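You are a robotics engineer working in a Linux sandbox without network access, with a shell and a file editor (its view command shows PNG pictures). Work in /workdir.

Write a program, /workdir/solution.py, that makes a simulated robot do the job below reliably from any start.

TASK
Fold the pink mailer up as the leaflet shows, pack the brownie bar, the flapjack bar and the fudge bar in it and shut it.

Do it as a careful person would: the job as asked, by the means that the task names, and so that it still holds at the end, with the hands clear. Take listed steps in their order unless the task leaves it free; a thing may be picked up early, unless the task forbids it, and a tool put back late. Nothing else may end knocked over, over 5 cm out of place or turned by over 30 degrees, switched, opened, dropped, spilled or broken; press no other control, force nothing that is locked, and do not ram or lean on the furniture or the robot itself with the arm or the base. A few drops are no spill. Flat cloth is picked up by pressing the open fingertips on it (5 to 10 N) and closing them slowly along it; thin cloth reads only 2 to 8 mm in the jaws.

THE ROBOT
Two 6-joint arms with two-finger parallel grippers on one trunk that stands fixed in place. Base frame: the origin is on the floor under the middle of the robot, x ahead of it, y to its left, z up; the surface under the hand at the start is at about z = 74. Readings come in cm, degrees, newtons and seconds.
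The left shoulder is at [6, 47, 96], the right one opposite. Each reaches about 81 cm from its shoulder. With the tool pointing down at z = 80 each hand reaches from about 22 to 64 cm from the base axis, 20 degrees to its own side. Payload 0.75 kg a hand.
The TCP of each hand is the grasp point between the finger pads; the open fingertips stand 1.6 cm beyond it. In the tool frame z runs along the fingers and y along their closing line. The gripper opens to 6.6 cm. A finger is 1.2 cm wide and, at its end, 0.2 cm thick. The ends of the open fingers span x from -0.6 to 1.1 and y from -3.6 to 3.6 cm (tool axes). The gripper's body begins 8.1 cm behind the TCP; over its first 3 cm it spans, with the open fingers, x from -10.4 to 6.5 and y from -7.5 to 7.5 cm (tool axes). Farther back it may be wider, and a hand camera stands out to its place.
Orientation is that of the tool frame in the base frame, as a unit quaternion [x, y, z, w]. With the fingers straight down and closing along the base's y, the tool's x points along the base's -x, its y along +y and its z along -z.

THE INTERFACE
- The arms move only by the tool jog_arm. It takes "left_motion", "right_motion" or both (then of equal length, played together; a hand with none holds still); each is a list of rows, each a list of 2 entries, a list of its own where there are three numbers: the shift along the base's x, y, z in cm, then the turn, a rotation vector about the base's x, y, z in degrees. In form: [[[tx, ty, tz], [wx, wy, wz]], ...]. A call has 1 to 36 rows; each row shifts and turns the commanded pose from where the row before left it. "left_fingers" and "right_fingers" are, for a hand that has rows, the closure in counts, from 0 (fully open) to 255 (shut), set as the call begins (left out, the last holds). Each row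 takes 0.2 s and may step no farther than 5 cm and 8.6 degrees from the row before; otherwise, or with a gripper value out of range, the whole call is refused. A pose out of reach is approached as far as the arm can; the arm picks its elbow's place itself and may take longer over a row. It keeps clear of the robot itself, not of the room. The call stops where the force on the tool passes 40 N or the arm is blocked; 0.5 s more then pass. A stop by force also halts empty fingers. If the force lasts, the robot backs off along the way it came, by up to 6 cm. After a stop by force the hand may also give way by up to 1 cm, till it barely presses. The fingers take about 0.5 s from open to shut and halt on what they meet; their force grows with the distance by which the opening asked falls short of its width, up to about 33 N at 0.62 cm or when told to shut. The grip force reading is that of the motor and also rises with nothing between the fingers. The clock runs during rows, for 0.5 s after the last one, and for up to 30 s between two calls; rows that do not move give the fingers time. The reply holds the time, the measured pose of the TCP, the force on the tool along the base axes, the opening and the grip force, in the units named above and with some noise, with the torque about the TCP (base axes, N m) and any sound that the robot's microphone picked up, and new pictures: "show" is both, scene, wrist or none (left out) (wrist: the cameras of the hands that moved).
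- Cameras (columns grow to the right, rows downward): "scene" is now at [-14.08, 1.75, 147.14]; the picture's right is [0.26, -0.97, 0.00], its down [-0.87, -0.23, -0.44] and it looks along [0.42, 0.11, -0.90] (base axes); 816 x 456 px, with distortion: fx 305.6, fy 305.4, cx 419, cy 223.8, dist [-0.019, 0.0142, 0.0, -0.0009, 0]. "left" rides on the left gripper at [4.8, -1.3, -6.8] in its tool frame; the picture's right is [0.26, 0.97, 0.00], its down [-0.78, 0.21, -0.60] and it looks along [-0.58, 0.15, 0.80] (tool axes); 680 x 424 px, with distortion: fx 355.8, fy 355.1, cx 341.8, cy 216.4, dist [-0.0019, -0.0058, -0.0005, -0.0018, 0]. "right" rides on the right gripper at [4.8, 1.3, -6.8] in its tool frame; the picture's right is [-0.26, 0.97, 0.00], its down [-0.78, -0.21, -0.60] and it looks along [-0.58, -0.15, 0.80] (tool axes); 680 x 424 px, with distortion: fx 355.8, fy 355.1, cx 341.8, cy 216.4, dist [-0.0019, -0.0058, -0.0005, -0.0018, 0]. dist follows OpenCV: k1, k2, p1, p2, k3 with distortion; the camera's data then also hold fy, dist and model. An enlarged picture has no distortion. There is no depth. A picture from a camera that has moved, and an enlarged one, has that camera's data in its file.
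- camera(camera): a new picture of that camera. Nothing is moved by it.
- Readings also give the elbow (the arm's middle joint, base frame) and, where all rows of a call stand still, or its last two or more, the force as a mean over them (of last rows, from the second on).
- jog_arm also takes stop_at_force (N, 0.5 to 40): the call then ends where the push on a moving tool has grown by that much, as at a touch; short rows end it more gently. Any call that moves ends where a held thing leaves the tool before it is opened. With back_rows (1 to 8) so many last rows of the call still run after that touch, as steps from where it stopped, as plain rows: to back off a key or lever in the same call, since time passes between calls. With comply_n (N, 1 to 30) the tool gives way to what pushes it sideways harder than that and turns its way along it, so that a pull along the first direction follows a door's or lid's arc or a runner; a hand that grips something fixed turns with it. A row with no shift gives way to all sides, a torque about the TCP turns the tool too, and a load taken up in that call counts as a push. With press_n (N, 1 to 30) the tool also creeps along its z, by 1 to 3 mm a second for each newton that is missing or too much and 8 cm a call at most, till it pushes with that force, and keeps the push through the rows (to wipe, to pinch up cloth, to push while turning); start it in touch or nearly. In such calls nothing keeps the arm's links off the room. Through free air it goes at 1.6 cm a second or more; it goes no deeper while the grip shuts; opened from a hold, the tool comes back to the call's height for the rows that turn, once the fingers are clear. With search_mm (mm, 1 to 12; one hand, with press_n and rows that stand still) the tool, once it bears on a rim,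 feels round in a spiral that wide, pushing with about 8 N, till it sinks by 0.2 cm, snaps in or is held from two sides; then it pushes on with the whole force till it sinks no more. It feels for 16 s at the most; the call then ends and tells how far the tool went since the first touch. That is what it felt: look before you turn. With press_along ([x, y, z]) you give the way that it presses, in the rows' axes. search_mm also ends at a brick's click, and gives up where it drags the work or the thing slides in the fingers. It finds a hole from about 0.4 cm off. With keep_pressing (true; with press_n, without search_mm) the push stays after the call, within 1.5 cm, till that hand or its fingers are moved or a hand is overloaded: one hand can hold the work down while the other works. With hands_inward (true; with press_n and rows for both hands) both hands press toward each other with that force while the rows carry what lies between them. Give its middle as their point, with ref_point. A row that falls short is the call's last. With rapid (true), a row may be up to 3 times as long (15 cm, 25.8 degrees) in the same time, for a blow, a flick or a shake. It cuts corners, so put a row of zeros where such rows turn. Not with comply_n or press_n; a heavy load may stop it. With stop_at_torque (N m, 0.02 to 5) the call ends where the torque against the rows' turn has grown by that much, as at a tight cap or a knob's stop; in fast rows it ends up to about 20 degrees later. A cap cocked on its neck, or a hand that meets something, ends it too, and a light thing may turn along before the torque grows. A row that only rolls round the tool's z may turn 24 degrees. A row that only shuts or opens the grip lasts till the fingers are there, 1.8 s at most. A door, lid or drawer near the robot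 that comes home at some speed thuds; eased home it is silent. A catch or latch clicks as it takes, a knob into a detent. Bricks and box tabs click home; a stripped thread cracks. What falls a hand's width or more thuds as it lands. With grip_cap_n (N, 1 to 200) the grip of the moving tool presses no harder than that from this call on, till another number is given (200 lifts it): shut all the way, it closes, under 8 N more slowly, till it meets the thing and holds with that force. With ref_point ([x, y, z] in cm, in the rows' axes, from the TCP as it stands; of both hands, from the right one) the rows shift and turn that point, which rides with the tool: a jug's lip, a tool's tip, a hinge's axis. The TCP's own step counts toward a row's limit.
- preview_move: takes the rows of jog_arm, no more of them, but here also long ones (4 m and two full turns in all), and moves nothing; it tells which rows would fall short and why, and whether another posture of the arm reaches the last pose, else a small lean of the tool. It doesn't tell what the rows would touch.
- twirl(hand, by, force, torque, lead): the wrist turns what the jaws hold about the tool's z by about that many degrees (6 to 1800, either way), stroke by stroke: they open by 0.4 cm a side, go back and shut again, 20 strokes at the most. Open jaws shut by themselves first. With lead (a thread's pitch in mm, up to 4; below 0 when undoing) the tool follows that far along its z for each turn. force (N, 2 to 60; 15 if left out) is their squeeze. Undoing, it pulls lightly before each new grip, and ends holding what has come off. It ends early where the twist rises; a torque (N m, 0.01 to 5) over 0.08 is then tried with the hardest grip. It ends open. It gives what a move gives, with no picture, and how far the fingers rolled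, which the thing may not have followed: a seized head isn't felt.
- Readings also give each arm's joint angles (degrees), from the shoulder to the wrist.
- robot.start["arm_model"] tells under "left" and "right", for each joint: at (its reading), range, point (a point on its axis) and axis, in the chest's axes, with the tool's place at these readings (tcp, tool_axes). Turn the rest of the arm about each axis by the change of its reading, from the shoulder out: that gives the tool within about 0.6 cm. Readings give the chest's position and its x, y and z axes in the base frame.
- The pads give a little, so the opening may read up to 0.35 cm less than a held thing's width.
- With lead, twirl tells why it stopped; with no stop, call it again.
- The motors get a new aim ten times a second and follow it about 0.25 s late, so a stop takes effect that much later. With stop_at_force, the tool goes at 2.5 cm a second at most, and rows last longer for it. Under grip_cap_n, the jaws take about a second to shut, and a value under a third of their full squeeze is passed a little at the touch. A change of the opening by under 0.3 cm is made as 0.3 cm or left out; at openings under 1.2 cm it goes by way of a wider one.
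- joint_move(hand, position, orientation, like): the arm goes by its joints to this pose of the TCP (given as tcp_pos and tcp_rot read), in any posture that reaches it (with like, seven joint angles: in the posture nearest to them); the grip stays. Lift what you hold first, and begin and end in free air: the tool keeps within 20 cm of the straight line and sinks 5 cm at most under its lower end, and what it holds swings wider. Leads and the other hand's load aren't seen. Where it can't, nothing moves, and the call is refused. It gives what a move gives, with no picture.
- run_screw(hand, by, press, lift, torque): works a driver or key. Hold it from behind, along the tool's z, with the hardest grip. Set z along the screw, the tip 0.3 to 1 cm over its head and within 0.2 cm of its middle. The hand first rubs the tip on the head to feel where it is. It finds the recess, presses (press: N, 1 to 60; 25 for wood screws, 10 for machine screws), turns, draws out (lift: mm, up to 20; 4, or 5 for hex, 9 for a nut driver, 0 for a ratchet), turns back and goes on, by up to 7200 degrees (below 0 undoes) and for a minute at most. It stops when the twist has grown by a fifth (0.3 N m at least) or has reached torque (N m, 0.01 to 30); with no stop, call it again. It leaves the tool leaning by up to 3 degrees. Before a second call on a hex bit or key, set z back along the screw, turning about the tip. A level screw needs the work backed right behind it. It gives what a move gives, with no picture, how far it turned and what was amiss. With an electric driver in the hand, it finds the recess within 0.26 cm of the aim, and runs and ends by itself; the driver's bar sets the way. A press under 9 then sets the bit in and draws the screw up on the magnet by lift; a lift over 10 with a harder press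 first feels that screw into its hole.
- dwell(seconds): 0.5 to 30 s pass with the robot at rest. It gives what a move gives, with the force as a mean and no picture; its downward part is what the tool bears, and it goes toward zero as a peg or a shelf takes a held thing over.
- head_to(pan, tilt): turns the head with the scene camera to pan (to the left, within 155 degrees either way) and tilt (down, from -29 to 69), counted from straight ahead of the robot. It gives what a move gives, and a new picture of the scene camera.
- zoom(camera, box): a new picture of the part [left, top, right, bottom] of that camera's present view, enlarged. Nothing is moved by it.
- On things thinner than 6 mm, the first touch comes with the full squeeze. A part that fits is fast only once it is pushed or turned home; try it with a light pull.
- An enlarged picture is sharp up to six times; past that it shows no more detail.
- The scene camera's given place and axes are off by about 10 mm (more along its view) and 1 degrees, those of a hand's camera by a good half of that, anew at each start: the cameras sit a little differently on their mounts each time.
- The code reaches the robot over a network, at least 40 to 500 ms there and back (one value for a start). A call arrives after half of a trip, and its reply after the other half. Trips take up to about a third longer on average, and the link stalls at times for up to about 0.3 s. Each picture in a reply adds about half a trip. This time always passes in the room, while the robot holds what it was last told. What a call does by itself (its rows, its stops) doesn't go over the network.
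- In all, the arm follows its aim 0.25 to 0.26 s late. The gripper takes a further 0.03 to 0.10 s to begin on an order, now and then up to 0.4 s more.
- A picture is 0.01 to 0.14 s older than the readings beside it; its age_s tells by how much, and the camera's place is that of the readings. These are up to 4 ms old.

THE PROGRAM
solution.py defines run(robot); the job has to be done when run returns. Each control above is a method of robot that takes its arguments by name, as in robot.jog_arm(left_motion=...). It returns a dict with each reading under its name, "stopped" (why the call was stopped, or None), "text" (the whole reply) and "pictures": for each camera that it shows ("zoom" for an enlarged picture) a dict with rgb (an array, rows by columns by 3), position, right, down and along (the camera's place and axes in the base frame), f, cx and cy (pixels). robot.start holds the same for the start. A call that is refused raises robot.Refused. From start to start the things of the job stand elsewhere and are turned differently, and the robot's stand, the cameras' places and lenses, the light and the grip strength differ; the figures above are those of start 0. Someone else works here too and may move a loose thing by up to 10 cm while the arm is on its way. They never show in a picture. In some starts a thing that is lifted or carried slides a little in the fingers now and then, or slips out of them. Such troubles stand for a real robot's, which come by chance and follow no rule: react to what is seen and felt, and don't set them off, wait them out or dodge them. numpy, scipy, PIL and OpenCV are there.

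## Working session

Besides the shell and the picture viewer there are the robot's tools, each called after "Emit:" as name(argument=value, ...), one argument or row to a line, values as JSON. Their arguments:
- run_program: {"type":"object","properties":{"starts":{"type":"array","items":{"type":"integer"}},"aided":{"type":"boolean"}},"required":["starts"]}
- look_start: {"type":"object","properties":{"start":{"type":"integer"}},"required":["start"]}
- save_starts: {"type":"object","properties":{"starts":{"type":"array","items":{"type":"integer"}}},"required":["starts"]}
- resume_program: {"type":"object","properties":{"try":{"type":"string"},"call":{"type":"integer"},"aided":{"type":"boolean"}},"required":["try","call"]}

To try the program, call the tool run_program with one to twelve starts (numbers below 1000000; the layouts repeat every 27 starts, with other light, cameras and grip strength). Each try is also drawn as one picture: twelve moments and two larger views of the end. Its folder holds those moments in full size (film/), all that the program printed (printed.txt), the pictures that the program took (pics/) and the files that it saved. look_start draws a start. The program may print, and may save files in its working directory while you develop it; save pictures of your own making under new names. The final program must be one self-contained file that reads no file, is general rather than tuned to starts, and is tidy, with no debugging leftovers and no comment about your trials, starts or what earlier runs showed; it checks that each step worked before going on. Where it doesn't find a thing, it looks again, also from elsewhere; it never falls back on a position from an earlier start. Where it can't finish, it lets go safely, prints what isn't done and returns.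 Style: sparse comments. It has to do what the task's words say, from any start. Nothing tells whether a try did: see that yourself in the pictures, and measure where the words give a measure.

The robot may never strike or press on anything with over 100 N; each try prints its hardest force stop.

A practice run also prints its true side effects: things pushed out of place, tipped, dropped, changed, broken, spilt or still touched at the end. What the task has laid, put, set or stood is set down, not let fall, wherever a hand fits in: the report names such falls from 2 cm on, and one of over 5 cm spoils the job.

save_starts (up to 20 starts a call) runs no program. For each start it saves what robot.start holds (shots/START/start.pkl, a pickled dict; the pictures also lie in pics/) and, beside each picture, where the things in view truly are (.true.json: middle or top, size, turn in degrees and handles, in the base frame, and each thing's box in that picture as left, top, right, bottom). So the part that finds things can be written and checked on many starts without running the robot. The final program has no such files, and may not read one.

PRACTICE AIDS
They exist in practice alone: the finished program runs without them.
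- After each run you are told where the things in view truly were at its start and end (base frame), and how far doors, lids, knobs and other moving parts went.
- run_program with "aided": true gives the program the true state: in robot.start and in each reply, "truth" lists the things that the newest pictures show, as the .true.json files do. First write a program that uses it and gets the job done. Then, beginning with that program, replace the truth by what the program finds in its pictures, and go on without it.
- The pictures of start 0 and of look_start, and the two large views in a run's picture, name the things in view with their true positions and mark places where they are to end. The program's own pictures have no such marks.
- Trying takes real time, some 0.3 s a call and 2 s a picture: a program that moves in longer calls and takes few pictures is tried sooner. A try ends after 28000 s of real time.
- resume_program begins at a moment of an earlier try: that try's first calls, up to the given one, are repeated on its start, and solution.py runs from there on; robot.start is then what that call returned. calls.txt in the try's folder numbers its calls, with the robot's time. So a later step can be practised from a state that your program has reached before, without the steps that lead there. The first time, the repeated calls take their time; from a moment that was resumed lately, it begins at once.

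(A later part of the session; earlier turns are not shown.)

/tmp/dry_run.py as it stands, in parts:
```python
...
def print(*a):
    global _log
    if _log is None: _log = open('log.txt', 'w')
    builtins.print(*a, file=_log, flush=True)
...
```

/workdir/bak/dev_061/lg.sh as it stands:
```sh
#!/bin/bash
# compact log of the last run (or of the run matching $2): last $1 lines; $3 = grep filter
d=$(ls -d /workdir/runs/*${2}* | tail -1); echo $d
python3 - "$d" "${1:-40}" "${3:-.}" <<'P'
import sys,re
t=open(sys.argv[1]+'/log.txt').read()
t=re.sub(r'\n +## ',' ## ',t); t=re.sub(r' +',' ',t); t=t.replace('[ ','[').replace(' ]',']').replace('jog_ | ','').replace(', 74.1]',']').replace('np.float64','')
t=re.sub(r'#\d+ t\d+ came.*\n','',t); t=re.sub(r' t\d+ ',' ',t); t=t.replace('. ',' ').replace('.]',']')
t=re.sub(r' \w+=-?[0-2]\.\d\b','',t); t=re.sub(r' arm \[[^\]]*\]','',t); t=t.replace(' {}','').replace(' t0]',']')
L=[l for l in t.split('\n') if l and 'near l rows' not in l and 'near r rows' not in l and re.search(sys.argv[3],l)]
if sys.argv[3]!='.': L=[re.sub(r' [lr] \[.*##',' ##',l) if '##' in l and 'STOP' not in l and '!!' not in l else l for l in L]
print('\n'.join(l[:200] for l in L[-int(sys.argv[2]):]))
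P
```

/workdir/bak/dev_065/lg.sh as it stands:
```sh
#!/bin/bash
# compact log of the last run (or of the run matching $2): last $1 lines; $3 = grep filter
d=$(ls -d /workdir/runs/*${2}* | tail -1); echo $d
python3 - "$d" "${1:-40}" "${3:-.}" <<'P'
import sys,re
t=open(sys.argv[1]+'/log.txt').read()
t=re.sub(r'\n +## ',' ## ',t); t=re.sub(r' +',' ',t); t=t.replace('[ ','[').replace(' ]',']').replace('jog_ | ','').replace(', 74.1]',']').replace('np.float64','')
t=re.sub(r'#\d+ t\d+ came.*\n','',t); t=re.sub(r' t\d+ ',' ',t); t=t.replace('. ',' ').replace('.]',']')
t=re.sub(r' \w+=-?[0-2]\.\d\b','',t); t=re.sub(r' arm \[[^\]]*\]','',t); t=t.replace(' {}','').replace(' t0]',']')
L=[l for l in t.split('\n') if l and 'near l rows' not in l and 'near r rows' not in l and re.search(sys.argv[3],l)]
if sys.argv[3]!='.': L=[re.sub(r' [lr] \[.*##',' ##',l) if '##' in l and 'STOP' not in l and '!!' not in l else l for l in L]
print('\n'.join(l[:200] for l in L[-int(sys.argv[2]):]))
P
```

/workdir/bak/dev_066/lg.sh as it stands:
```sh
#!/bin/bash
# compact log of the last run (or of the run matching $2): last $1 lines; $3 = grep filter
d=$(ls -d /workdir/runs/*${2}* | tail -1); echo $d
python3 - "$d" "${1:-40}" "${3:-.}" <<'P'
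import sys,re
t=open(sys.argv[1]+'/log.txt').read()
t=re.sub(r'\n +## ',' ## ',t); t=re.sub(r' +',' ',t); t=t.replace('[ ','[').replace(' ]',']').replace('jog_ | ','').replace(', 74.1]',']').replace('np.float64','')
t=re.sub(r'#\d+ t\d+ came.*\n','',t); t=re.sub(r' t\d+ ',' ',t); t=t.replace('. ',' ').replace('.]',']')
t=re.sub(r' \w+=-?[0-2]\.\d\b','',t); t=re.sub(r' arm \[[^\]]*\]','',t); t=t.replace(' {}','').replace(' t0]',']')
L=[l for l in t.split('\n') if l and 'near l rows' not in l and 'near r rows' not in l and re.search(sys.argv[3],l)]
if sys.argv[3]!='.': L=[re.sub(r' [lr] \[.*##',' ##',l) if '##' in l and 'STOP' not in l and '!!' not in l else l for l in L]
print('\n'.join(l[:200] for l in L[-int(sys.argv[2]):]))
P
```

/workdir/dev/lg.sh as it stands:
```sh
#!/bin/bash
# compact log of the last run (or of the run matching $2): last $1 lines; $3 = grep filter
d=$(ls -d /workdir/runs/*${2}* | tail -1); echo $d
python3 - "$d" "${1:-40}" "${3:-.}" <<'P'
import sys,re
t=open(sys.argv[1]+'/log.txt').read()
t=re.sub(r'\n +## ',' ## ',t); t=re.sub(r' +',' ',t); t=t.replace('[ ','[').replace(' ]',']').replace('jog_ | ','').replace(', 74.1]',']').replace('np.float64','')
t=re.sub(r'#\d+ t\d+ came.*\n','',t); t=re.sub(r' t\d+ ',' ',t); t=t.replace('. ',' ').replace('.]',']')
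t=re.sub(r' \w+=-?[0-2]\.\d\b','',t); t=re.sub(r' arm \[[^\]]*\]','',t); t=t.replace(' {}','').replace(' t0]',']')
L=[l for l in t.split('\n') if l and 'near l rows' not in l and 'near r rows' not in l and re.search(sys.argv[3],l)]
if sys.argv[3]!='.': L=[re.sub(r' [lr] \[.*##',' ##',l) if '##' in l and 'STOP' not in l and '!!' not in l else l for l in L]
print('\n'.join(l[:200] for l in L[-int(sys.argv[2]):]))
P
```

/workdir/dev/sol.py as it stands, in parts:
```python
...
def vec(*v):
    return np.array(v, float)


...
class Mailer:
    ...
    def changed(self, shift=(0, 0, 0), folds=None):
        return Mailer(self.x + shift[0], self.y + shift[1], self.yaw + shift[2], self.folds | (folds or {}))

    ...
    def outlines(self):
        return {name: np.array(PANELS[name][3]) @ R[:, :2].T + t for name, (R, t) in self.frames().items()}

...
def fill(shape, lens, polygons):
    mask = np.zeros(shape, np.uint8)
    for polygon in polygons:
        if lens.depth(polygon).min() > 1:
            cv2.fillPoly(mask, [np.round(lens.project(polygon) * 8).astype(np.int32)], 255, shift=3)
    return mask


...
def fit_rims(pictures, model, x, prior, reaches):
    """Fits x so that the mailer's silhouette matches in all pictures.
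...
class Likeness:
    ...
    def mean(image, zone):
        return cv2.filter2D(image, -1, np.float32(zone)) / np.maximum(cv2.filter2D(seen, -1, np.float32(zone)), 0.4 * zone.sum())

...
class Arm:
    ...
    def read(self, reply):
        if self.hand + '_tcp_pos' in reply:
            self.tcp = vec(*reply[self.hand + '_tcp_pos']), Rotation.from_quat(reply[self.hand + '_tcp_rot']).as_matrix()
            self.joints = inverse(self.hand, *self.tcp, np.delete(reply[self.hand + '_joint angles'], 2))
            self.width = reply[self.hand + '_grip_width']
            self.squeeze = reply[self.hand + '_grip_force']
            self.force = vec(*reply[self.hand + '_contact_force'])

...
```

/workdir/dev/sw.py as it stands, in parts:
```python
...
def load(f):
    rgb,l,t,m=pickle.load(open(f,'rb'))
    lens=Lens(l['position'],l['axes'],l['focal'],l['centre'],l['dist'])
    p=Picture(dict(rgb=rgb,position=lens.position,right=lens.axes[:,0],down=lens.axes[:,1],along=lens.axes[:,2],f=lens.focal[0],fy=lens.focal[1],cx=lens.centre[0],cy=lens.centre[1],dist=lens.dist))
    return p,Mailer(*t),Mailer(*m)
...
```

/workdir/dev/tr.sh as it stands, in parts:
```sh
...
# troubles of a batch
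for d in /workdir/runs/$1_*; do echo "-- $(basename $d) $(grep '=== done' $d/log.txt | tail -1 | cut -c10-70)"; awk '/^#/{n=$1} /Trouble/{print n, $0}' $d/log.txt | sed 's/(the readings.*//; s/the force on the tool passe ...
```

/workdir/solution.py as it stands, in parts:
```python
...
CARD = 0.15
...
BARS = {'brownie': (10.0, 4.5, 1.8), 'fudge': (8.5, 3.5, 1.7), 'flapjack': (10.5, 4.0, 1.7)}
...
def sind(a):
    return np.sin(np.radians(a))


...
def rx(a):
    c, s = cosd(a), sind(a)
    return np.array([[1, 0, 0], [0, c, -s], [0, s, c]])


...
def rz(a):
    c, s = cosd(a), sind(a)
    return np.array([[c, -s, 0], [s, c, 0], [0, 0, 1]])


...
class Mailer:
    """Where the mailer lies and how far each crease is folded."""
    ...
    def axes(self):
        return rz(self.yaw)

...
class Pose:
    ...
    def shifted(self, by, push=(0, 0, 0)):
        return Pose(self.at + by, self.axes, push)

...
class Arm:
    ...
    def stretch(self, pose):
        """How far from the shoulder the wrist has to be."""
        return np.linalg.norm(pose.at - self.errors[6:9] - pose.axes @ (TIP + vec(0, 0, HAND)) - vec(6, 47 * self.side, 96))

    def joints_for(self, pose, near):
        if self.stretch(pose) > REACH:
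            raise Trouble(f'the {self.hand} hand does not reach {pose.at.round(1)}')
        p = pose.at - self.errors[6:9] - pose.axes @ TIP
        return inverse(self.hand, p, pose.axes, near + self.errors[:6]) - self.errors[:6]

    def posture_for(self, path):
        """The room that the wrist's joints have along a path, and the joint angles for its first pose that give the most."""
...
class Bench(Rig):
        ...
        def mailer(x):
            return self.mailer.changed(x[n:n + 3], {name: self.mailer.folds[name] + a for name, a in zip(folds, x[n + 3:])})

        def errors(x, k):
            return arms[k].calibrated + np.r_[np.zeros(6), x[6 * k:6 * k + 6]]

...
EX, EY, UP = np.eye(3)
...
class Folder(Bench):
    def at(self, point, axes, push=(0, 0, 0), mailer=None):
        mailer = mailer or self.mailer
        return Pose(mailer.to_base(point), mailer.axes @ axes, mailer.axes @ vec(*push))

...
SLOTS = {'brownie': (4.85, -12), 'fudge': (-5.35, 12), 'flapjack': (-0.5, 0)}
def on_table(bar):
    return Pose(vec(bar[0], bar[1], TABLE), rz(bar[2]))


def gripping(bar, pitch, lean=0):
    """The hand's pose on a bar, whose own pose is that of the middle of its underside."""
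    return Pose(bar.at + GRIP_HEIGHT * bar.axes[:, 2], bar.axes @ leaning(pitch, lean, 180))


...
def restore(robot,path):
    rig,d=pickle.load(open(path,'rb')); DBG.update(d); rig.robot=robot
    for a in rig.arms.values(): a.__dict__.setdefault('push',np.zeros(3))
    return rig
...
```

```bash
cd /workdir; dev/lg.sh 45 066_start1$ 2>/dev/null | head -3; awk '/done the right side/,0' runs/066_start1/log.txt | cut -c1-200 | head -40
```

```text
=== done the right side wall sim 837 real 160 cpu 3
=== checkpoint 6 at call 394
#395 t839 head
      ## [[40.7, -0.2, 74.1] -5 t0] Lid=0.4 lfe=90 lbe=90 lo=90 lt=87 li=92 rt=89 lw=-1.9
Trouble: a bar lies out of reach
#396 t839 zoom
      ## [[40.7, -0.2, 74.1] -5 t0] Lid=0.4 lfe=90 lbe=90 lo=90 lt=87 li=92 rt=89 lw=-1.9
   survey [41.16 -0.04 -5.34] off [ 0.46  0.16 -0.34] (216, 0) B:90
#397 t842 head
      ## [[40.7, -0.2, 74.1] -5 t0] Lid=0.4 lfe=90 lbe=90 lo=90 lt=87 li=92 rt=89 lw=-1.9
Trouble: a bar lies out of reach
#398 t842 zoom
      ## [[40.7, -0.2, 74.1] -5 t0] Lid=0.4 lfe=90 lbe=90 lo=90 lt=87 li=92 rt=89 lw=-1.9
   survey [41.16 -0.04 -5.33] off [ 0.46  0.16 -0.33] (214, 2) B:90
#399 t844 head
      ## [[40.7, -0.2, 74.1] -5 t0] Lid=0.4 lfe=90 lbe=90 lo=90 lt=87 li=92 rt=89 lw=-1.9
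Trouble: a bar lies out of reach
#400 t844 zoom
      ## [[40.7, -0.2, 74.1] -5 t0] Lid=0.4 lfe=90 lbe=90 lo=90 lt=87 li=92 rt=89 lw=-1.9
   survey [41.16 -0.04 -5.34] off [ 0.46  0.16 -0.34] (215, 0) B:90
#401 t847 head
      ## [[40.7, -0.2, 74.1] -5 t0] Lid=0.4 lfe=90 lbe=90 lo=90 lt=87 li=92 rt=89 lw=-1.9
Trouble: a bar lies out of reach
#402 t847 zoom
      ## [[40.7, -0.2, 74.1] -5 t0] Lid=0.4 lfe=90 lbe=90 lo=90 lt=87 li=92 rt=89 lw=-1.9
   survey [41.16 -0.04 -5.34] off [ 0.46  0.16 -0.34] (215, 0) B:90
#403 t849 head
      ## [[40.7, -0.2, 74.1] -5 t0] Lid=0.4 lfe=90 lbe=90 lo=90 lt=87 li=92 rt=89 lw=-1.9
Trouble: a bar lies out of reach
#404 t849 zoom
      ## [[40.7, -0.2, 74.1] -5 t0] Lid=0.4 lfe=90 lbe=90 lo=90 lt=87 li=92 rt=89 lw=-1.9
   survey [41.16 -0.04 -5.34] off [ 0.46  0.16 -0.34] (215, 1) B:90
#405 t852 head
      ## [[40.7, -0.2, 74.1] -5 t0] Lid=0.4 lfe=90 lbe=90 lo=90 lt=87 li=92 rt=89 lw=-1.9
Trouble: a bar lies out of reach
#406 t852 zoom
      ## [[40.7, -0.2, 74.1] -5 t0] Lid=0.4 lfe=90 lbe=90 lo=90 lt=87 li=92 rt=89 lw=-1.9
   survey [41.16 -0.04 -5.34] off [ 0.46  0.16 -0.34] (216, 1) B:90
Trouble FINAL the brownie bar is not packed
```

```bash
cd /workdir; ls runs/066_start11/sw_* | tail -3; ls runs/066_start25/sw_* | tail -2; dev/py dev/sw.py $(ls runs/066_start11/sw_* | tail -1) $(ls runs/066_start25/sw_* | tail -1); cat dev/py
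```

```text
runs/066_start11/sw_545.pkl
runs/066_start11/sw_563.pkl
runs/066_start11/sw_565.pkl
runs/066_start25/sw_531.pkl
runs/066_start25/sw_533.pkl
#!/bin/bash
PYTHONPATH=/workdir/dev:$PYTHONPATH exec python3 "$@"
```

View /tmp/m.png

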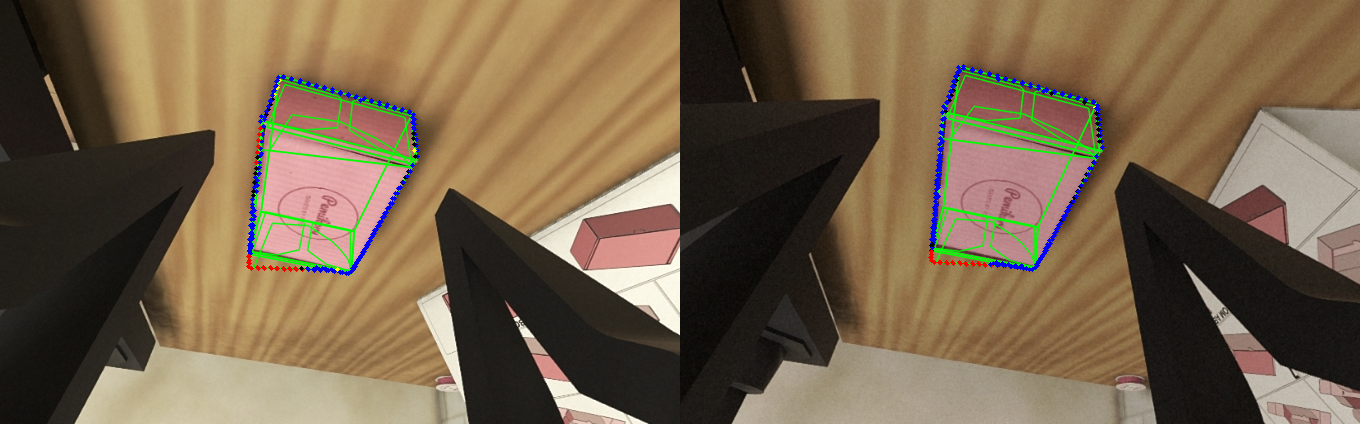

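```bash
cd /workdir; cat > /tmp/t1.py <<'E'
import glob,pickle
from sw import *
np.set_printoptions(precision=2,suppress=True)
for f in sorted(glob.glob('/workdir/runs/066_*/sw_*.pkl')):
    rgb=pickle.load(open(f,'rb'))[0]
    if rgb.shape[1]!=680: continue
    p,t,m=load(f)
    out=[]
    for start in (60,70,80,90):
        m0=m.changed(folds={'lid':start,'tuck':90})
        x,c=fit_rims([p],lambda x:[(p.lens,m0.changed(x,{'lid':start+x[3]}))],np.zeros(4),lambda x:x/vec(.5,.5,2,30),(2.5,1.2,.6,.3))
        out.append(f'{start+x[3]:.0f}{tuple(c.astype(int).tolist())}')
    ev=p.pink-p.wood
    def cover(mm):
        c=fill(ev.shape,p.lens,mm.outlines().values()); return cv2.mean(ev,c)[0]*cv2.countNonZero(c)
    print(f[-22:],out,[int(cover(m.changed(folds={'lid':l,'tuck':90}))/100) for l in (50,60,70,75,80,85,90)])
E
dev/py /tmp/t1.py
```

```text
066_start11/sw_525.pkl ['82(234, 20)', '85(228, 6)', '85(228, 7)', '85(225, 5)'] [190, 200, 215, 224, 233, 237, 237]
066_start11/sw_545.pkl ['82(229, 23)', '82(232, 23)', '85(220, 16)', '85(230, 14)'] [191, 202, 217, 225, 235, 238, 239]
066_start11/sw_565.pkl ['82(234, 21)', '84(223, 12)', '84(224, 13)', '85(223, 12)'] [188, 199, 213, 222, 232, 235, 235]
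066_start20/sw_475.pkl ['84(248, 16)', '86(257, 12)', '86(255, 11)', '86(257, 12)'] [196, 206, 220, 229, 238, 246, 247]
066_start20/sw_495.pkl ['83(238, 15)', '86(243, 9)', '86(241, 9)', '86(241, 8)'] [194, 204, 218, 228, 238, 244, 245]
066_start20/sw_515.pkl ['84(248, 14)', '86(253, 11)', '86(254, 10)', '86(254, 10)'] [194, 203, 218, 227, 236, 244, 245]
066_start21/sw_527.pkl ['87(184, 14)', '87(185, 13)', '87(184, 14)', '125(158, 16)'] [198, 209, 224, 234, 243, 247, 248]
066_start21/sw_547.pkl ['81(188, 31)', '87(182, 14)', '87(177, 13)', '130(151, 32)'] [204, 217, 234, 244, 251, 255, 256]
066_start23/sw_517.pkl ['85(251, 7)', '85(257, 7)', '88(218, 4)', '88(215, 4)'] [171, 180, 193, 201, 209, 215, 216]
066_start23/sw_537.pkl ['85(244, 10)', '87(237, 0)', '88(224, 4)', '87(241, 0)'] [172, 182, 195, 203, 212, 218, 219]
066_start23/sw_557.pkl ['85(247, 10)', '88(223, 1)', '88(211, 1)', '88(211, 2)'] [172, 182, 196, 203, 212, 218, 219]
066_start25/sw_493.pkl ['85(253, 11)', '85(243, 11)', '85(243, 11)', '85(243, 10)'] [195, 206, 221, 231, 241, 246, 246]
066_start25/sw_513.pkl ['86(258, 2)', '86(257, 2)', '86(256, 2)', '86(255, 2)'] [196, 208, 224, 233, 243, 247, 248]
066_start25/sw_533.pkl ['86(247, 1)', '86(245, 1)', '86(247, 1)', '86(242, 1)'] [195, 207, 222, 232, 242, 246, 247]
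066_start26/sw_583.pkl ['80(230, 26)', '86(222, 7)', '86(227, 7)', '86(226, 7)'] [213, 226, 243, 254, 264, 267, 269]
066_start26/sw_603.pkl ['85(225, 7)', '86(230, 6)', '86(226, 4)', '86(226, 5)'] [215, 229, 247, 258, 266, 270, 271]
/066_start3/sw_477.pkl ['83(241, 11)', '86(260, 9)', '86(256, 9)', '86(257, 9)'] [191, 200, 215, 223, 233, 238, 238]
/066_start3/sw_497.pkl ['86(253, 5)', '86(251, 5)', '86(253, 2)', '86(252, 5)'] [190, 200, 215, 223, 233, 238, 239]
/066_start3/sw_517.pkl ['86(257, 8)', '86(256, 8)', '86(257, 8)', '86(255, 8)'] [191, 202, 216, 224, 234, 240, 241]
/066_start7/sw_574.pkl ['87(204, 1)', '87(203, 1)', '87(197, 1)', '115(194, 1)'] [191, 201, 217, 227, 234, 238, 240]
/066_start7/sw_594.pkl ['86(209, 4)', '86(213, 0)', '86(209, 1)', '86(211, 1)'] [193, 205, 221, 230, 238, 242, 242]
```

```bash
cd /workdir; for a in "1 334" "23 304" "25 269" "25 356" "4 303" "4 385"; do set -- $a; echo "=== $1 $2"; awk -v n=$2 '/^#/{k=substr($1,2)+0} k>=n-11 && k<=n+3' runs/066_start$1/log.txt | grep -v " zoom$" | sed 's/  */ /g; s/\[ /[/g; s/jog_ | //; s/(the readings.*//; s/Lid=[-0-9.]* //; s/, 74.1\]/]/' | cut -c1-170; done
```

```text
=== 1 334
#323 t716 l [-2.28 8.88 2.72] e[-0.48 -1.19 0.02] F[8. -14. -6.] w2.13/3 (r F24)
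 ## [[40.6, -0.3] -4 t0] F=91 B=86 lfe=90 rfe=92 lbe=90 rbe=85 lo=89 lt=100 li=65
#325 t718 l [-2.26 8.84 2.88] e[-0.46 -0.43 0.48] F[-12. 13. 11.] w1.32/26 (r F21)
 ## [[40.6, -0.2] -4 t0] F=91 B=86 lfe=90 rfe=88 lbe=90 rbe=85 lo=90 lt=86 li=82
#327 t719 l [-2.24 8.84 2.88] e[-0.44 -0.53 0.48] F[-4. 2. 6.] w1.34/14 (r F22)
 ## [[40.6, -0.2] -4 t0] F=91 B=86 lfe=90 rfe=88 lbe=90 rbe=85 lo=90 lt=86 li=82
#329 t722 l [-2.13 9.18 2.91] e[-0.33 -0.19 0.51] F[-9. 10. 13.] w0.53/31 (r F22)
 ## [[40.7, -0.3] -5 t0] F=91 B=86 lfe=90 rfe=88 lbe=90 rbe=85 lo=90 lt=74 li=107
#331 t723 l [-2.08 9.17 2.9 ] e[-0.28 -0.2 1. ] F[-17. 18. 27.] w0.53/31 (r F21)
#332 t724 l [-2.06 9.18 2.88] e[-0.26 -0.19 0.98] F[-12. 13. 32.] w0.53/31 (r F21)
#333 t725 l [-2.05 9.17 2.78] e[-0.25 -0.2 0.88] F[-12. 10. 32.] w0.56/31 (r F22)
#334 t726 l [-2.09 9.17 2.79] e[-0.29 -0.2 0.89] F[-1. 3. 1.] w0.53/31 (r F2) STOP stopped in row 2 (left hand): the force on the tool passed its limit at 40 N 
Trouble: stopped in row 2 (left hand): the force on the tool passed its limit at 40 N 
#335 t727 l [-2.1 9.17 2.81] e[-0.02 -0. 0.02] F[-1. 1. -7.] w0.53/31
#336 t728 l [-1.99 9.09 3.08] e[0.1 -0.07 0.29] F[1. -2. -6.] w1.54/0
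#337 t730 l [-3.83 8.55 11.84] e[0.43 -0.55 0.9 ] F[7. -9. -2.] w1.54/0
=== 23 304
 ## [[42.0, -0.5] -5 t0] F=90 B=86 lfe=90 rfe=89 lbe=90 rbe=90 lo=89 lt=82 li=89
#294 t769 l [-2.16 9.11 2.78] e[-0.36 -0.16 0.38] F[-12. 13. 9.] w1.06/11 (r F21)
 ## [[42.0, -0.3] -5 t0] F=90 B=86 lfe=90 rfe=89 lbe=90 rbe=90 lo=90 lt=76 li=96
#296 t772 l [-2.13 9.15 2.79] e[-0.33 -0.22 0.39] F[-1. -1. 6.] w0.98/16 (r F22)
 ## [[42.1, -0.3] -5 t0] F=90 B=86 lfe=90 rfe=89 lbe=90 rbe=90 lo=90 lt=75 li=99
#298 t775 l [-2.08 9.35 2.77] e[-0.28 -0.02 0.37] F[-13. 13. 10.] w0.52/31 (r F21)
 ## [[42.1, -0.3] -6 t0] F=90 B=86 lfe=90 rfe=89 lbe=90 rbe=90 lo=90 lt=73 li=107
#300 t777 l [-1.99 9.31 2.73] e[-0.19 -0.06 0.83] F[-10. 7. 24.] w0.52/31 (r F22)
#301 t778 l [-1.98 9.31 2.72] e[-0.18 -0.06 0.82] F[-12. 11. 27.] w0.52/31 (r F21)
#302 t780 l [-1.98 9.3 2.71] e[-0.18 -0.07 0.81] F[-15. 15. 30.] w0.54/30 (r F22)
#303 t781 l [-1.98 9.3 2.66] e[-0.18 -0.07 0.76] F[-9. 8. 32.] w0.54/32 (r F22)
#304 t783 l [-2.01 9.33 2.62] e[-0.21 -0.04 0.72] F[-1. 1. 3.] w0.54/31 (r F2) STOP stopped in row 2 (left hand): the force on the tool passed its limit at 40 N 
Trouble: stopped in row 2 (left hand): the force on the tool passed its limit at 40 N 
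#305 t784 l [-1.99 9.34 2.67] e[0.02 0.01 0.04] F[1. -0. -6.] w0.54/32
#306 t785 l [-1.85 9.3 2.81] e[0.16 -0.03 0.19] F[1. -0. -6.] w1.54/0
#307 t788 l [-3.7 8.94 11.74] e[0.49 -0.34 0.97] F[9. -10. -4.] w1.54/0
=== 25 269
 ## [[41.7, 1.0] -1 t0] F=91 B=86 lfe=92 rfe=93 lbe=90 rbe=91 lo=90 lt=102 li=54 rt=0.4
#259 t680 l [-2.33 8.84 2.97] e[-0.53 -1.23 0.27] F[7. -14. -6.] w1.94/2 (r F21)
 ## [[41.7, 1.0] -1 t0] F=91 B=86 lfe=90 rfe=93 lbe=90 rbe=91 lo=89 lt=99 li=66 rt=0.4
#261 t682 l [-2.3 8.87 3.06] e[-0.5 -0.4 0.66] F[-9. 11. 9.] w1.34/19 (r F20)
 ## [[41.8, 1.1] -1 t0] F=91 B=86 lfe=90 rfe=93 lbe=90 rbe=91 lo=90 lt=92 li=74 rt=0.4
#263 t685 l [-2.28 8.83 3.06] e[-0.48 -0.54 0.66] F[0. -4. 8.] w1.34/13 (r F19)
 ## [[41.8, 1.1] -2 t0] F=91 B=86 lfe=90 rfe=93 lbe=90 rbe=91 lo=90 lt=89 li=78 rt=0.4
#265 t688 l [-2.15 9.18 3.17] e[-0.35 -0.19 0.77] F[-12. 14. 13.] w0.53/33 (r F20)
 ## [[41.8, 1.1] -2 t0] F=91 B=86 lfe=90 rfe=93 lbe=90 rbe=91 lo=90 lt=74 li=107 rt=0.4
#267 t690 l [-2.05 9.13 3.17] e[-0.25 -0.24 1.27] F[-10. 9. 25.] w0.54/32 (r F19)
#268 t692 l [-2.04 9.12 3.16] e[-0.24 -0.25 1.26] F[-11. 11. 30.] w0.54/33 (r F19)
#269 t693 l [-2.09 9.15 3.18] e[-0.29 -0.22 1.28] F[-1. 2. 1.] w0.53/33 (r F6) STOP stopped in row 2 (left hand): the force on the tool passed its limit at 40 N 
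Trouble: stopped in row 2 (left hand): the force on the tool passed its limit at 40 N 
#270 t694 l [-2.06 9.16 3.24] e[0.03 0.01 0.06] F[2. -2. -6.] w0.53/33
#271 t696 l [-1.87 9.01 3.56] e[0.21 -0.15 0.38] F[2. -3. -6.] w1.54/0
#272 t698 l [-4.06 8.77 12.13] e[0.25 -0.34 0.81] F[4. -5. -4.] w1.54/0
=== 25 356
 ## [[41.9, 1.3] -2 t0] F=90 lfe=90 rfe=90 lbe=90 rbe=90 lo=90 lt=88 li=93 ro=89 rt=100 ri=64
#346 t857 jog_ (l F18) | r [-2.29 -8.88 2.98] e[-0.49 0.39 0.58] F[-10. -12. 8.] w1.34/20
 ## [[41.9, 1.2] -2 t0] F=90 lfe=90 rfe=90 lbe=90 rbe=90 lo=90 lt=87 li=92 ro=90 rt=89 ri=78
#348 t860 jog_ (l F18) | r [-2.28 -8.86 2.99] e[-0.48 0.51 0.59] F[0. 5. 6.] w1.34/14
 ## [[41.9, 1.2] -2 t0] F=90 lfe=90 rfe=90 lbe=90 rbe=90 lo=90 lt=87 li=92 ro=90 rt=87 ri=80
#350 t863 jog_ (l F18) | r [-2.21 -9.18 3.08] e[-0.41 0.19 0.68] F[-11. -15. 12.] w0.53/32
 ## [[41.9, 1.3] -2 t0] F=89 lfe=90 rfe=90 lbe=90 rbe=90 lo=90 lt=87 li=92 ro=90 rt=75 ri=106
#352 t865 jog_ (l F19) | r [-2.09 -9.13 3.02] e[-0.29 0.24 1.12] F[-11. -13. 25.] w0.54/33
#353 t866 jog_ (l F18) | r [-2.08 -9.12 3. ] e[-0.28 0.25 1.1 ] F[-5. -5. 29.] w0.54/32
#354 t868 jog_ (l F19) | r [-2.06 -9.12 2.98] e[-0.26 0.25 1.08] F[-8. -10. 32.] w0.54/32
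#355 t869 jog_ (l F19) | r [-2.06 -9.11 2.96] e[-0.26 0.26 1.06] F[-8. -8. 34.] w0.54/33
#356 t871 jog_ (l F4) | r [-2.11 -9.15 2.96] e[-0.31 0.22 1.06] F[-2. -3. 1.] w0.54/33 STOP stopped in row 2 (right hand): the force on the tool passed its limit at 40 N 
Trouble: stopped in row 2 (right hand): the force on the tool passed its limit at 40 N 
#357 t872 l [-1.32 4.8 0.18] e[0.05 -0.07 0.21] F[2. -3. -6.] w0.00/24
#358 t874 l [-4.86 5.24 10.2 ] e[0.44 -0.71 0.9 ] F[9. -9. -3.] w0.00/25
#359 t875 r [-2.03 -8.98 3.08] e[0.08 0.17 0.13] F[1. 1. -6.] w0.54/33
=== 4 303
#293 t689 l [-1.69 8.45 1.43] e[0.11 -0.17 0.13] F[2. -1. 2.] w2.05/2 | r [-1.19 -4.92 0.15] e[0.01 0.08 0.05] F[2. -0. 23.] w0.00/26
#294 t692 l [-2.41 8.88 2.82] e[-0.61 -1.19 0.12] F[6. -14. -7.] w2.05/3 (r F22)
 ## [[41.1, 0.0] -2 t0] F=91 B=86 lfe=90 rfe=92 lbe=90 rbe=90 lo=89 lt=98 li=67 rt=0.3
#296 t694 l [-2.39 8.86 2.96] e[-0.59 -0.41 0.56] F[-10. 12. 12.] w1.25/20 (r F21)
 ## [[41.1, 0.2] -2 t0] F=91 B=86 lfe=90 rfe=92 lbe=90 rbe=90 lo=90 lt=84 li=85 rt=0.3
#298 t696 l [-2.4 8.87 2.96] e[-0.6 -0.5 0.56] F[-1. -3. 9.] w1.25/14 (r F22)
 ## [[41.1, 0.2] -2 t0] F=91 B=86 lfe=90 rfe=92 lbe=90 rbe=90 lo=90 lt=83 li=86 rt=0.3
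#300 t698 l [-2.34 9.17 3. ] e[-0.54 -0.2 0.6 ] F[-10. 11. 14.] w0.53/33 (r F21)
 ## [[41.2, 0.1] -2 t0] F=91 B=86 lfe=90 rfe=92 lbe=90 rbe=89 lo=90 lt=73 li=107 rt=0.3
#302 t700 l [-2.23 9.15 2.98] e[-0.43 -0.22 1.08] F[-15. 16. 28.] w0.53/33 (r F21)
#303 t701 l [-2.25 9.18 2.99] e[-0.45 -0.19 1.09] F[1. -0. 1.] w0.53/33 (r F4) STOP stopped in row 2 (left hand): the force on the tool passed its limit at 40 N 
Trouble: stopped in row 2 (left hand): the force on the tool passed its limit at 40 N 
#304 t702 l [-2.22 9.14 3.06] e[0.03 -0.04 0.07] F[-4. 3. -6.] w0.53/33
#305 t703 l [-2.16 8.91 3.18] e[0.09 -0.28 0.2 ] F[0. -2. -5.] w1.52/0
#306 t705 l [-4.23 8.63 11.94] e[0.21 -0.48 0.8 ] F[2. -1. -6.] w1.52/0
=== 4 385
#374 t836 jog_ (l F18) | r [-2.42 -8.94 2.96] e[-0.62 1.13 0.26] F[6. 16. -7.] w1.94/3
 ## [[41.4, 0.2] -3 t0] F=91 B=87 rfe=90 lbe=90 rbe=90 lo=90 lt=88 li=93 ro=89 rt=98 ri=67
#376 t837 jog_ (l F18) | r [-2.43 -8.86 3.04] e[-0.63 0.41 0.64] F[-10. -12. 10.] w1.25/33
 ## [[41.4, 0.1] -3 t0] F=91 B=87 rfe=90 lbe=90 rbe=90 lo=90 lt=87 li=92 ro=90 rt=86 ri=82
#378 t839 jog_ (l F18) | r [-2.42 -8.87 3.04] e[-0.62 0.5 0.64] F[-1. 4. 6.] w1.29/14
 ## [[41.4, 0.1] -3 t0] F=91 B=87 rfe=90 lbe=90 rbe=90 lo=90 lt=87 li=92 ro=90 rt=85 ri=83
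#380 t842 jog_ (l F18) | r [-2.31 -9.18 3.1 ] e[-0.51 0.19 0.7 ] F[-10. -13. 14.] w0.53/32
 ## [[41.4, 0.2] -3 t0] F=91 B=87 rfe=90 lbe=90 rbe=90 lo=90 lt=87 li=92 ro=90 rt=73 ri=107
#382 t843 jog_ (l F19) | r [-2.2 -9.13 3.13] e[-0.4 0.24 1.23] F[-10. -9. 28.] w0.53/32
#383 t844 jog_ (l F18) | r [-2.18 -9.12 3.11] e[-0.38 0.25 1.21] F[-11. -11. 32.] w0.53/32
#384 t846 jog_ (l F19) | r [-2.17 -9.12 3.1 ] e[-0.37 0.25 1.2 ] F[-11. -13. 34.] w0.53/32
#385 t846 jog_ (l F4) | r [-2.22 -9.16 3.07] e[-0.42 0.21 1.17] F[-1. -1. 2.] w0.53/32 STOP stopped in row 1 (right hand): the force on the tool passed its limit at 40 N 
Trouble: stopped in row 1 (right hand): the force on the tool passed its limit at 40 N 
#386 t847 l [-1.05 4.73 0.25] e[0.12 -0.11 0.17] F[-1. 0. -6.] w0.00/26
#387 t849 l [-4.83 5.25 10.61] e[0.35 -0.66 1.22] F[8. -9. -3.] w0.00/26
#388 t850 r [-2.26 -9.11 3.18] e[-0.04 0.06 0.11] F[-0. 0. -7.] w0.53/32
```

```bash
cd /workdir; cat > dev/sides.py <<'E'
import sys,re,glob
for d in sorted(glob.glob(f'/workdir/runs/{sys.argv[1]}_*')):
    t=open(d+'/log.txt').read()
    for h in 'lr':
        m=re.search(rf'checkpoint g{h}(.*?)(=== done|\Z)',t,re.S)
        if not m: continue
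        out=[];on=False
        for l in m.group(1).split('\n'):
            q=re.search(rf'\| {h} \[(.*?)\] e.*? F\[(.*?)\] w([\d.]+)/(\d+)',l)
            if q:
                w=float(q.group(3)); z=float(q.group(1).split()[2]); F=float(q.group(2).split()[2])
                if w<1.5 and w>0.2: out.append(f"{w:.2f}/{q.group(4)}z{z:.1f}F{F:.0f}")
            if 'click' in l: out.append('CLICK'*l.split('HEARD')[0].count('click'))
            if 'Trouble' in l: out.append('TROUBLE')
            if 'survey' in l: out.append('|')
        print(d[-7:],h,' '.join(out)[:230])
E
dev/py dev/sides.py 066
```

```text
_start1 l 1.32/26z2.9F11 1.34/14z2.9F6 0.53/31z2.9F13 0.53/31z2.9F27 0.53/31z2.9F32 0.56/31z2.8F32 0.53/31z2.8F1 CLICKCLICK TROUBLE 0.53/31z2.8F-7 |
_start1 r 1.32/33z3.2F11 1.34/14z3.2F8 0.56/26z3.3F16 0.56/26z3.2F27 CLICKCLICK 0.56/25z3.2F-8 |
start11 l 1.16/13z2.8F13 1.16/12z2.8F11 0.54/24z2.8F14 0.57/24z2.7F24 0.57/24z2.5F27 CLICKCLICK 0.54/24z2.7F-4 |
start11 r | 0.97/14z2.9F7 0.97/13z2.9F7 0.57/15z2.9F9 0.62/16z2.6F19 CLICKCLICK 0.57/16z2.6F-5 |
start20 l 1.11/8z2.8F8 0.96/12z2.8F5 0.57/17z2.8F10 0.57/18z2.7F23 0.57/18z2.6F26 CLICKCLICK 0.57/17z2.6F-7 |
start20 r 0.93/7z2.8F6 0.57/13z2.8F5 0.60/15z2.6F20 CLICKCLICK 0.57/14z2.6F-5 |
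start21 l 1.16/14z2.8F11 1.13/14z2.8F8 0.54/24z2.9F11 0.54/24z2.8F25 0.54/24z2.8F28 0.57/24z2.7F30 0.57/24z2.7F34 CLICKCLICK 0.57/24z2.7F-7 |
start21 r | 1.11/12z2.8F8 1.08/12z2.8F7 0.54/24z2.8F11 0.54/24z2.8F25 0.54/24z2.8F27 0.57/24z2.7F29 CLICKCLICK 0.54/24z2.8F-5 |
start23 l 1.06/11z2.8F9 0.98/16z2.8F6 0.52/31z2.8F10 0.52/31z2.7F24 0.52/31z2.7F27 0.54/30z2.7F30 0.54/32z2.7F32 0.54/31z2.6F3 CLICKCLICK TROUBLE 0.54/32z2.7F-6 |
start23 r | 1.08/13z2.9F10 1.04/12z2.9F6 0.54/25z2.9F11 0.56/27z2.9F24 0.56/26z2.8F28 0.56/26z2.8F33 CLICKCLICK 0.56/26z2.8F-5 |
start25 l 1.34/19z3.1F9 1.34/13z3.1F8 0.53/33z3.2F13 0.54/32z3.2F25 0.54/33z3.2F30 0.53/33z3.2F1 TROUBLE 0.53/33z3.2F-6 | 0.92/2z2.6F5 0.58/12z2.6F3 0.61/12z2.3F17 CLICKCLICK 0.58/12z2.3F-8 |
start25 r 1.34/20z3.0F8 1.34/14z3.0F6 0.53/32z3.1F12 0.54/33z3.0F25 0.54/32z3.0F29 0.54/32z3.0F32 0.54/33z3.0F34 0.54/33z3.0F1 CLICKCLICK TROUBLE 0.54/33z3.1F-6 |
start26 l 0.99/0z2.3F0 0.97/0z2.3F2 0.97/0z2.3F2 0.58/16z2.3F1 0.58/16z2.2F15 0.58/16z1.9F18 CLICKCLICK 0.58/15z2.0F4 |
start26 r 1.41/31z3.0F8 1.43/16z3.0F7 0.54/25z3.1F14 0.56/26z3.0F27 0.56/26z2.9F28 CLICKCLICK 0.54/26z3.0F-6 |
_start3 l 1.29/14z2.8F9 1.26/14z2.8F7 0.55/24z2.8F12 0.55/23z2.8F25 0.55/23z2.7F28 CLICKCLICK 0.55/23z2.7F-7 |
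_start3 r 1.18/11z2.9F8 1.15/14z2.8F4 0.55/23z2.8F9 0.55/23z2.8F23 0.55/23z2.8F25 0.55/23z2.7F29 CLICKCLICK 0.55/23z2.7F-7 |
_start4 l 1.25/20z3.0F12 1.25/14z3.0F9 0.53/33z3.0F14 0.53/33z3.0F28 0.53/33z3.0F1 TROUBLE 0.53/33z3.1F-6 | 0.95/0z2.5F3 0.57/14z2.4F0 0.57/15z2.3F17 CLICKCLICK 0.57/15z2.3F-7 |
_start4 r 1.25/33z3.0F10 1.29/14z3.0F6 0.53/32z3.1F14 0.53/32z3.1F28 0.53/32z3.1F32 0.53/32z3.1F34 0.53/32z3.1F2 TROUBLE 0.53/32z3.2F-7 | 0.95/0z2.5F3 0.57/14z2.5F1 0.61/15z2.4F19 CLICKCLICK 0.57/14z2.4F-7 |
_start7 l | | | 1.24/17z2.9F12 1.24/14z2.9F8 0.56/19z3.0F13 0.58/19z2.8F25 CLICKCLICK 0.58/19z2.8F-6 |
_start7 r 0.59/21z2.9F5 0.95/0z2.7F2 0.95/0z2.7F3 0.58/14z2.7F-0 0.59/15z2.6F16 0.58/15z2.6F21 CLICKCLICK 0.58/15z2.6F-5 |
```

```bash
cd /workdir; cat > /tmp/t2.py <<'E'
import sys
exec(open('/workdir/solution.py').read())
for s in (1,4,25):
    g=restore(None,f'/workdir/runs/066_start{s}/ck_6.pkl'); builtins.print(s,vars(g.mailer)['x'],g.mailer.y,g.mailer.yaw,g.arms['left'].errors.round(1))
    arm=g.arms['left']
    for bar in (vec(40.9,43.1,140),):
        y,lean=SLOTS['brownie']
        def slot(x,z): return g.at((x,y,CARD+BARS['brownie'][1]/2*sind(abs(lean))+z),rx(-lean))
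        beside=g.at((-2,22,0),rz(-25)); way=[beside.shifted(3*UP),beside.shifted(8.5*UP),slot(-.3,8.2),slot(0,.8)]
        for flip in (0,180):
          for pitch in (-12,-16):
            grip=gripping(on_table(bar+vec(0,0,flip)),pitch,0)
            path=[grip.shifted(7*UP+2*grip.axes[:,0]),grip,grip.shifted(3*UP)]+[gripping(p,pitch) for p in way]
            try: r=arm.posture_for(path)
            except Trouble as t: r=t
            builtins.print(flip,pitch,[round(float(arm.stretch(p)),1) for p in path],r)
E
cd /tmp; python3 /tmp/t2.py
```

```text
1 41.16296719838593 -0.068698938818098 -5.264469589541711 [ 0.2  0.1 -0.3 -1.6 -0.4 -0.7 -0.  -0.2 -0.3  0.1  0.3 -0.1]
0 -12 [38.2, 39.1, 39.2, 38.5, 39.3, 55.7, 55.3] (np.float64(1.3733495165883767), array([  8.15,  17.34, 113.46,  -5.62,  60.31, -26.69]))
0 -16 [39.4, 40.4, 40.5, 37.0, 37.8, 54.7, 54.3] (np.float64(2.4368703843779542), array([  9.3 ,  19.51, 110.48,  -7.3 ,  64.82, -24.89]))
180 -12 [33.7, 31.3, 31.5, 38.5, 39.3, 55.7, 55.3] (np.float64(-24.433513736713962), array([   3.07,   10.7 ,  124.03, -166.33,  -36.09,  -45.11]))
180 -16 [32.5, 30.2, 30.3, 37.0, 37.8, 54.7, 54.3] (np.float64(-28.441064947483824), array([   1.46,    9.35,  126.76, -160.03,  -32.44,  -52.07]))
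4 41.75025840500152 0.40357481379951315 -3.5575173462192278 [-2.5 -0.6  0.2  5.7  0.3  1.7  0.  -0.  -0.4 -0.1  0.1 -0.1]
0 -12 [38.2, 39.1, 39.2, 38.2, 39.0, 55.9, 55.4] (np.float64(1.0211546976936177), array([ 11.16,  17.79, 113.  , -12.83,  59.79, -28.89]))
0 -16 [39.4, 40.4, 40.5, 36.7, 37.5, 54.9, 54.5] (np.float64(2.409298818088814), array([ 12.3 ,  19.96, 110.02, -14.49,  64.3 , -27.1 ]))
180 -12 [33.6, 31.2, 31.4, 38.2, 39.0, 55.9, 55.4] (np.float64(-31.578756761774798), array([   6.11,   11.1 ,  123.6 , -173.73,  -36.94,  -47.1 ]))
180 -16 [32.4, 30.1, 30.2, 36.7, 37.5, 54.9, 54.5] (np.float64(-35.57357415094464), array([   4.51,    9.74,  126.33, -167.49,  -33.27,  -53.99]))
25 42.06106802860605 1.3353019127505656 -2.496864001256636 [-0.7  0.  -0.5  2.3  0.9 -0.   0.  -0.3 -0.3  0.1  0.3 -0.2]
0 -12 [38.1, 39.1, 39.2, 37.5, 38.3, 55.1, 54.7] (np.float64(2.553824100213717), array([  8.92,  17.3 , 113.77,  -9.6 ,  58.85, -27.47]))
0 -16 [39.3, 40.3, 40.4, 36.0, 36.8, 54.1, 53.7] (np.float64(3.9532711505158886), array([ 10.08,  19.46, 110.8 , -11.28,  63.36, -25.65]))
180 -12 [33.6, 31.3, 31.4, 37.5, 38.3, 55.1, 54.7] (np.float64(-28.445205307437845), array([   3.82,   10.68,  124.31, -170.2 ,  -37.34,  -46.02]))
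180 -16 [32.4, 30.1, 30.2, 36.0, 36.8, 54.1, 53.7] (np.float64(-32.522372873674954), array([   2.2 ,    9.33,  127.03, -163.86,  -33.72,  -53.02]))
```

```bash
cd /workdir; cat > /tmp/t2.py <<'E'
import sys
exec(open('/workdir/solution.py').read())
g=restore(None,f'/workdir/runs/066_start1/ck_6.pkl')
for name,hand in (('brownie','left'),('fudge','right'),('flapjack','right'),('fudge','left'),('brownie','right')):
  arm=g.arms[hand]; arm.errors=np.zeros(12); side=arm.side
  for M in (Mailer(41,0.5,0),Mailer(43,-3.5,-6),Mailer(43,4.5,6),Mailer(39,-3.5,-6),Mailer(39,4.5,6)):
    g.mailer=M; bar=vec(40.9,43.1*side,140*side)
    y,lean=SLOTS[name]
    def slot(x,z): return g.at((x,y,CARD+BARS[name][1]/2*sind(abs(lean))+z),rx(-lean))
    beside=g.at((-2,22*side,0),rz(-25*side)); way=[beside.shifted(3*UP),beside.shifted(8.5*UP),slot(-.3,8.2),slot(0,.8)]
    out=[]
    for pitch in (-12,-16,-20):
            grip=gripping(on_table(bar),pitch,0)
            path=[grip.shifted(7*UP+2*grip.axes[:,0]),grip,grip.shifted(3*UP)]+[gripping(p,pitch) for p in way]
            try:
                r,q=arm.posture_for(path); Q=[]
                for p in path: q=arm.joints_for(p,q); Q.append(q[3:].round().astype(int).tolist())
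                out.append(f'{r:.0f}/{arm.stretch(path[-2]):.0f}')
            except Trouble as t: out.append('far')
    builtins.print(name,hand,M.x,M.y,M.yaw,out,Q[3:])
E
cd /tmp; python3 /tmp/t2.py
```

```text
brownie left 41 0.5 0 ['10/56', '13/55', '14/54'] [[-16, 17, -151], [-11, 27, -157], [-25, 71, -114], [-26, 64, -111]]
brownie left 43 -3.5 -6 ['2/60', '4/59', '5/58'] [[-7, 23, -167], [-5, 31, -169], [-24, 77, -124], [-25, 70, -121]]
brownie left 43 4.5 6 ['13/54', '14/53', '13/52'] [[-22, 15, -143], [-13, 26, -152], [-25, 70, -111], [-27, 62, -107]]
brownie left 39 -3.5 -6 ['7/58', '9/57', '12/56'] [[-12, 20, -158], [-8, 29, -162], [-24, 74, -118], [-25, 66, -115]]
brownie left 39 4.5 6 ['14/52', '14/51', '9/50'] [[-32, 14, -129], [-18, 25, -144], [-25, 68, -106], [-27, 60, -102]]
fudge right 41 0.5 0 ['12/56', '14/55', '14/54'] [[-17, 18, -149], [-11, 28, -155], [-24, 72, -114], [-26, 64, -111]]
fudge right 43 -3.5 -6 ['14/54', '14/53', '14/53'] [[-22, 16, -141], [-14, 26, -150], [-25, 70, -111], [-26, 62, -107]]
fudge right 43 4.5 6 ['far', '5/59', '7/58'] [[-7, 24, -165], [-6, 32, -167], [-24, 78, -124], [-24, 71, -121]]
fudge right 39 -3.5 -6 ['14/52', '14/51', '11/51'] [[-32, 15, -127], [-18, 25, -142], [-25, 69, -106], [-27, 60, -102]]
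fudge right 39 4.5 6 ['8/58', '10/57', '13/56'] [[-12, 21, -157], [-9, 30, -161], [-24, 75, -119], [-25, 67, -115]]
flapjack right 41 0.5 0 ['12/56', '14/55', '14/55'] [[-17, 18, -149], [-11, 28, -155], [-19, 63, -112], [-21, 55, -109]]
flapjack right 43 -3.5 -6 ['14/55', '14/54', '14/53'] [[-22, 16, -141], [-14, 26, -150], [-20, 61, -109], [-22, 52, -105]]
flapjack right 43 4.5 6 ['far', '5/59', '7/58'] [[-7, 24, -165], [-6, 32, -167], [-17, 70, -122], [-18, 63, -120]]
flapjack right 39 -3.5 -6 ['14/52', '14/52', '11/51'] [[-32, 15, -127], [-18, 25, -142], [-22, 59, -103], [-24, 50, -100]]
flapjack right 39 4.5 6 ['8/58', '10/57', '13/57'] [[-12, 21, -157], [-9, 30, -161], [-18, 66, -117], [-20, 58, -114]]
fudge left 41 0.5 0 ['10/57', '13/56', '14/55'] [[-16, 17, -151], [-11, 27, -157], [-14, 53, -111], [-16, 45, -108]]
fudge left 43 -3.5 -6 ['far', '4/60', '5/59'] [[-7, 23, -167], [-5, 31, -169], [-11, 62, -120], [-12, 54, -119]]
fudge left 43 4.5 6 ['13/55', '14/54', '13/54'] [[-22, 15, -143], [-13, 26, -152], [-16, 51, -107], [-18, 42, -104]]
fudge left 39 -3.5 -6 ['7/59', '9/58', '12/57'] [[-12, 20, -158], [-8, 29, -162], [-13, 57, -115], [-14, 49, -113]]
fudge left 39 4.5 6 ['14/53', '14/52', '9/52'] [[-32, 14, -129], [-18, 25, -144], [-18, 48, -101], [-21, 40, -97]]
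brownie right 41 0.5 0 ['12/57', '14/56', '14/56'] [[-17, 18, -149], [-11, 28, -155], [-14, 54, -111], [-16, 46, -108]]
brownie right 43 -3.5 -6 ['14/55', '14/55', '14/54'] [[-22, 16, -141], [-14, 26, -150], [-16, 52, -107], [-18, 43, -104]]
brownie right 43 4.5 6 ['far', 'far', '7/59'] [[-7, 24, -165], [-6, 32, -167], [-11, 64, -121], [-11, 56, -119]]
brownie right 39 -3.5 -6 ['14/53', '14/52', '11/52'] [[-32, 15, -127], [-18, 25, -142], [-18, 49, -101], [-21, 41, -97]]
brownie right 39 4.5 6 ['8/59', '10/58', '13/57'] [[-12, 21, -157], [-9, 30, -161], [-13, 58, -115], [-14, 50, -113]]
```

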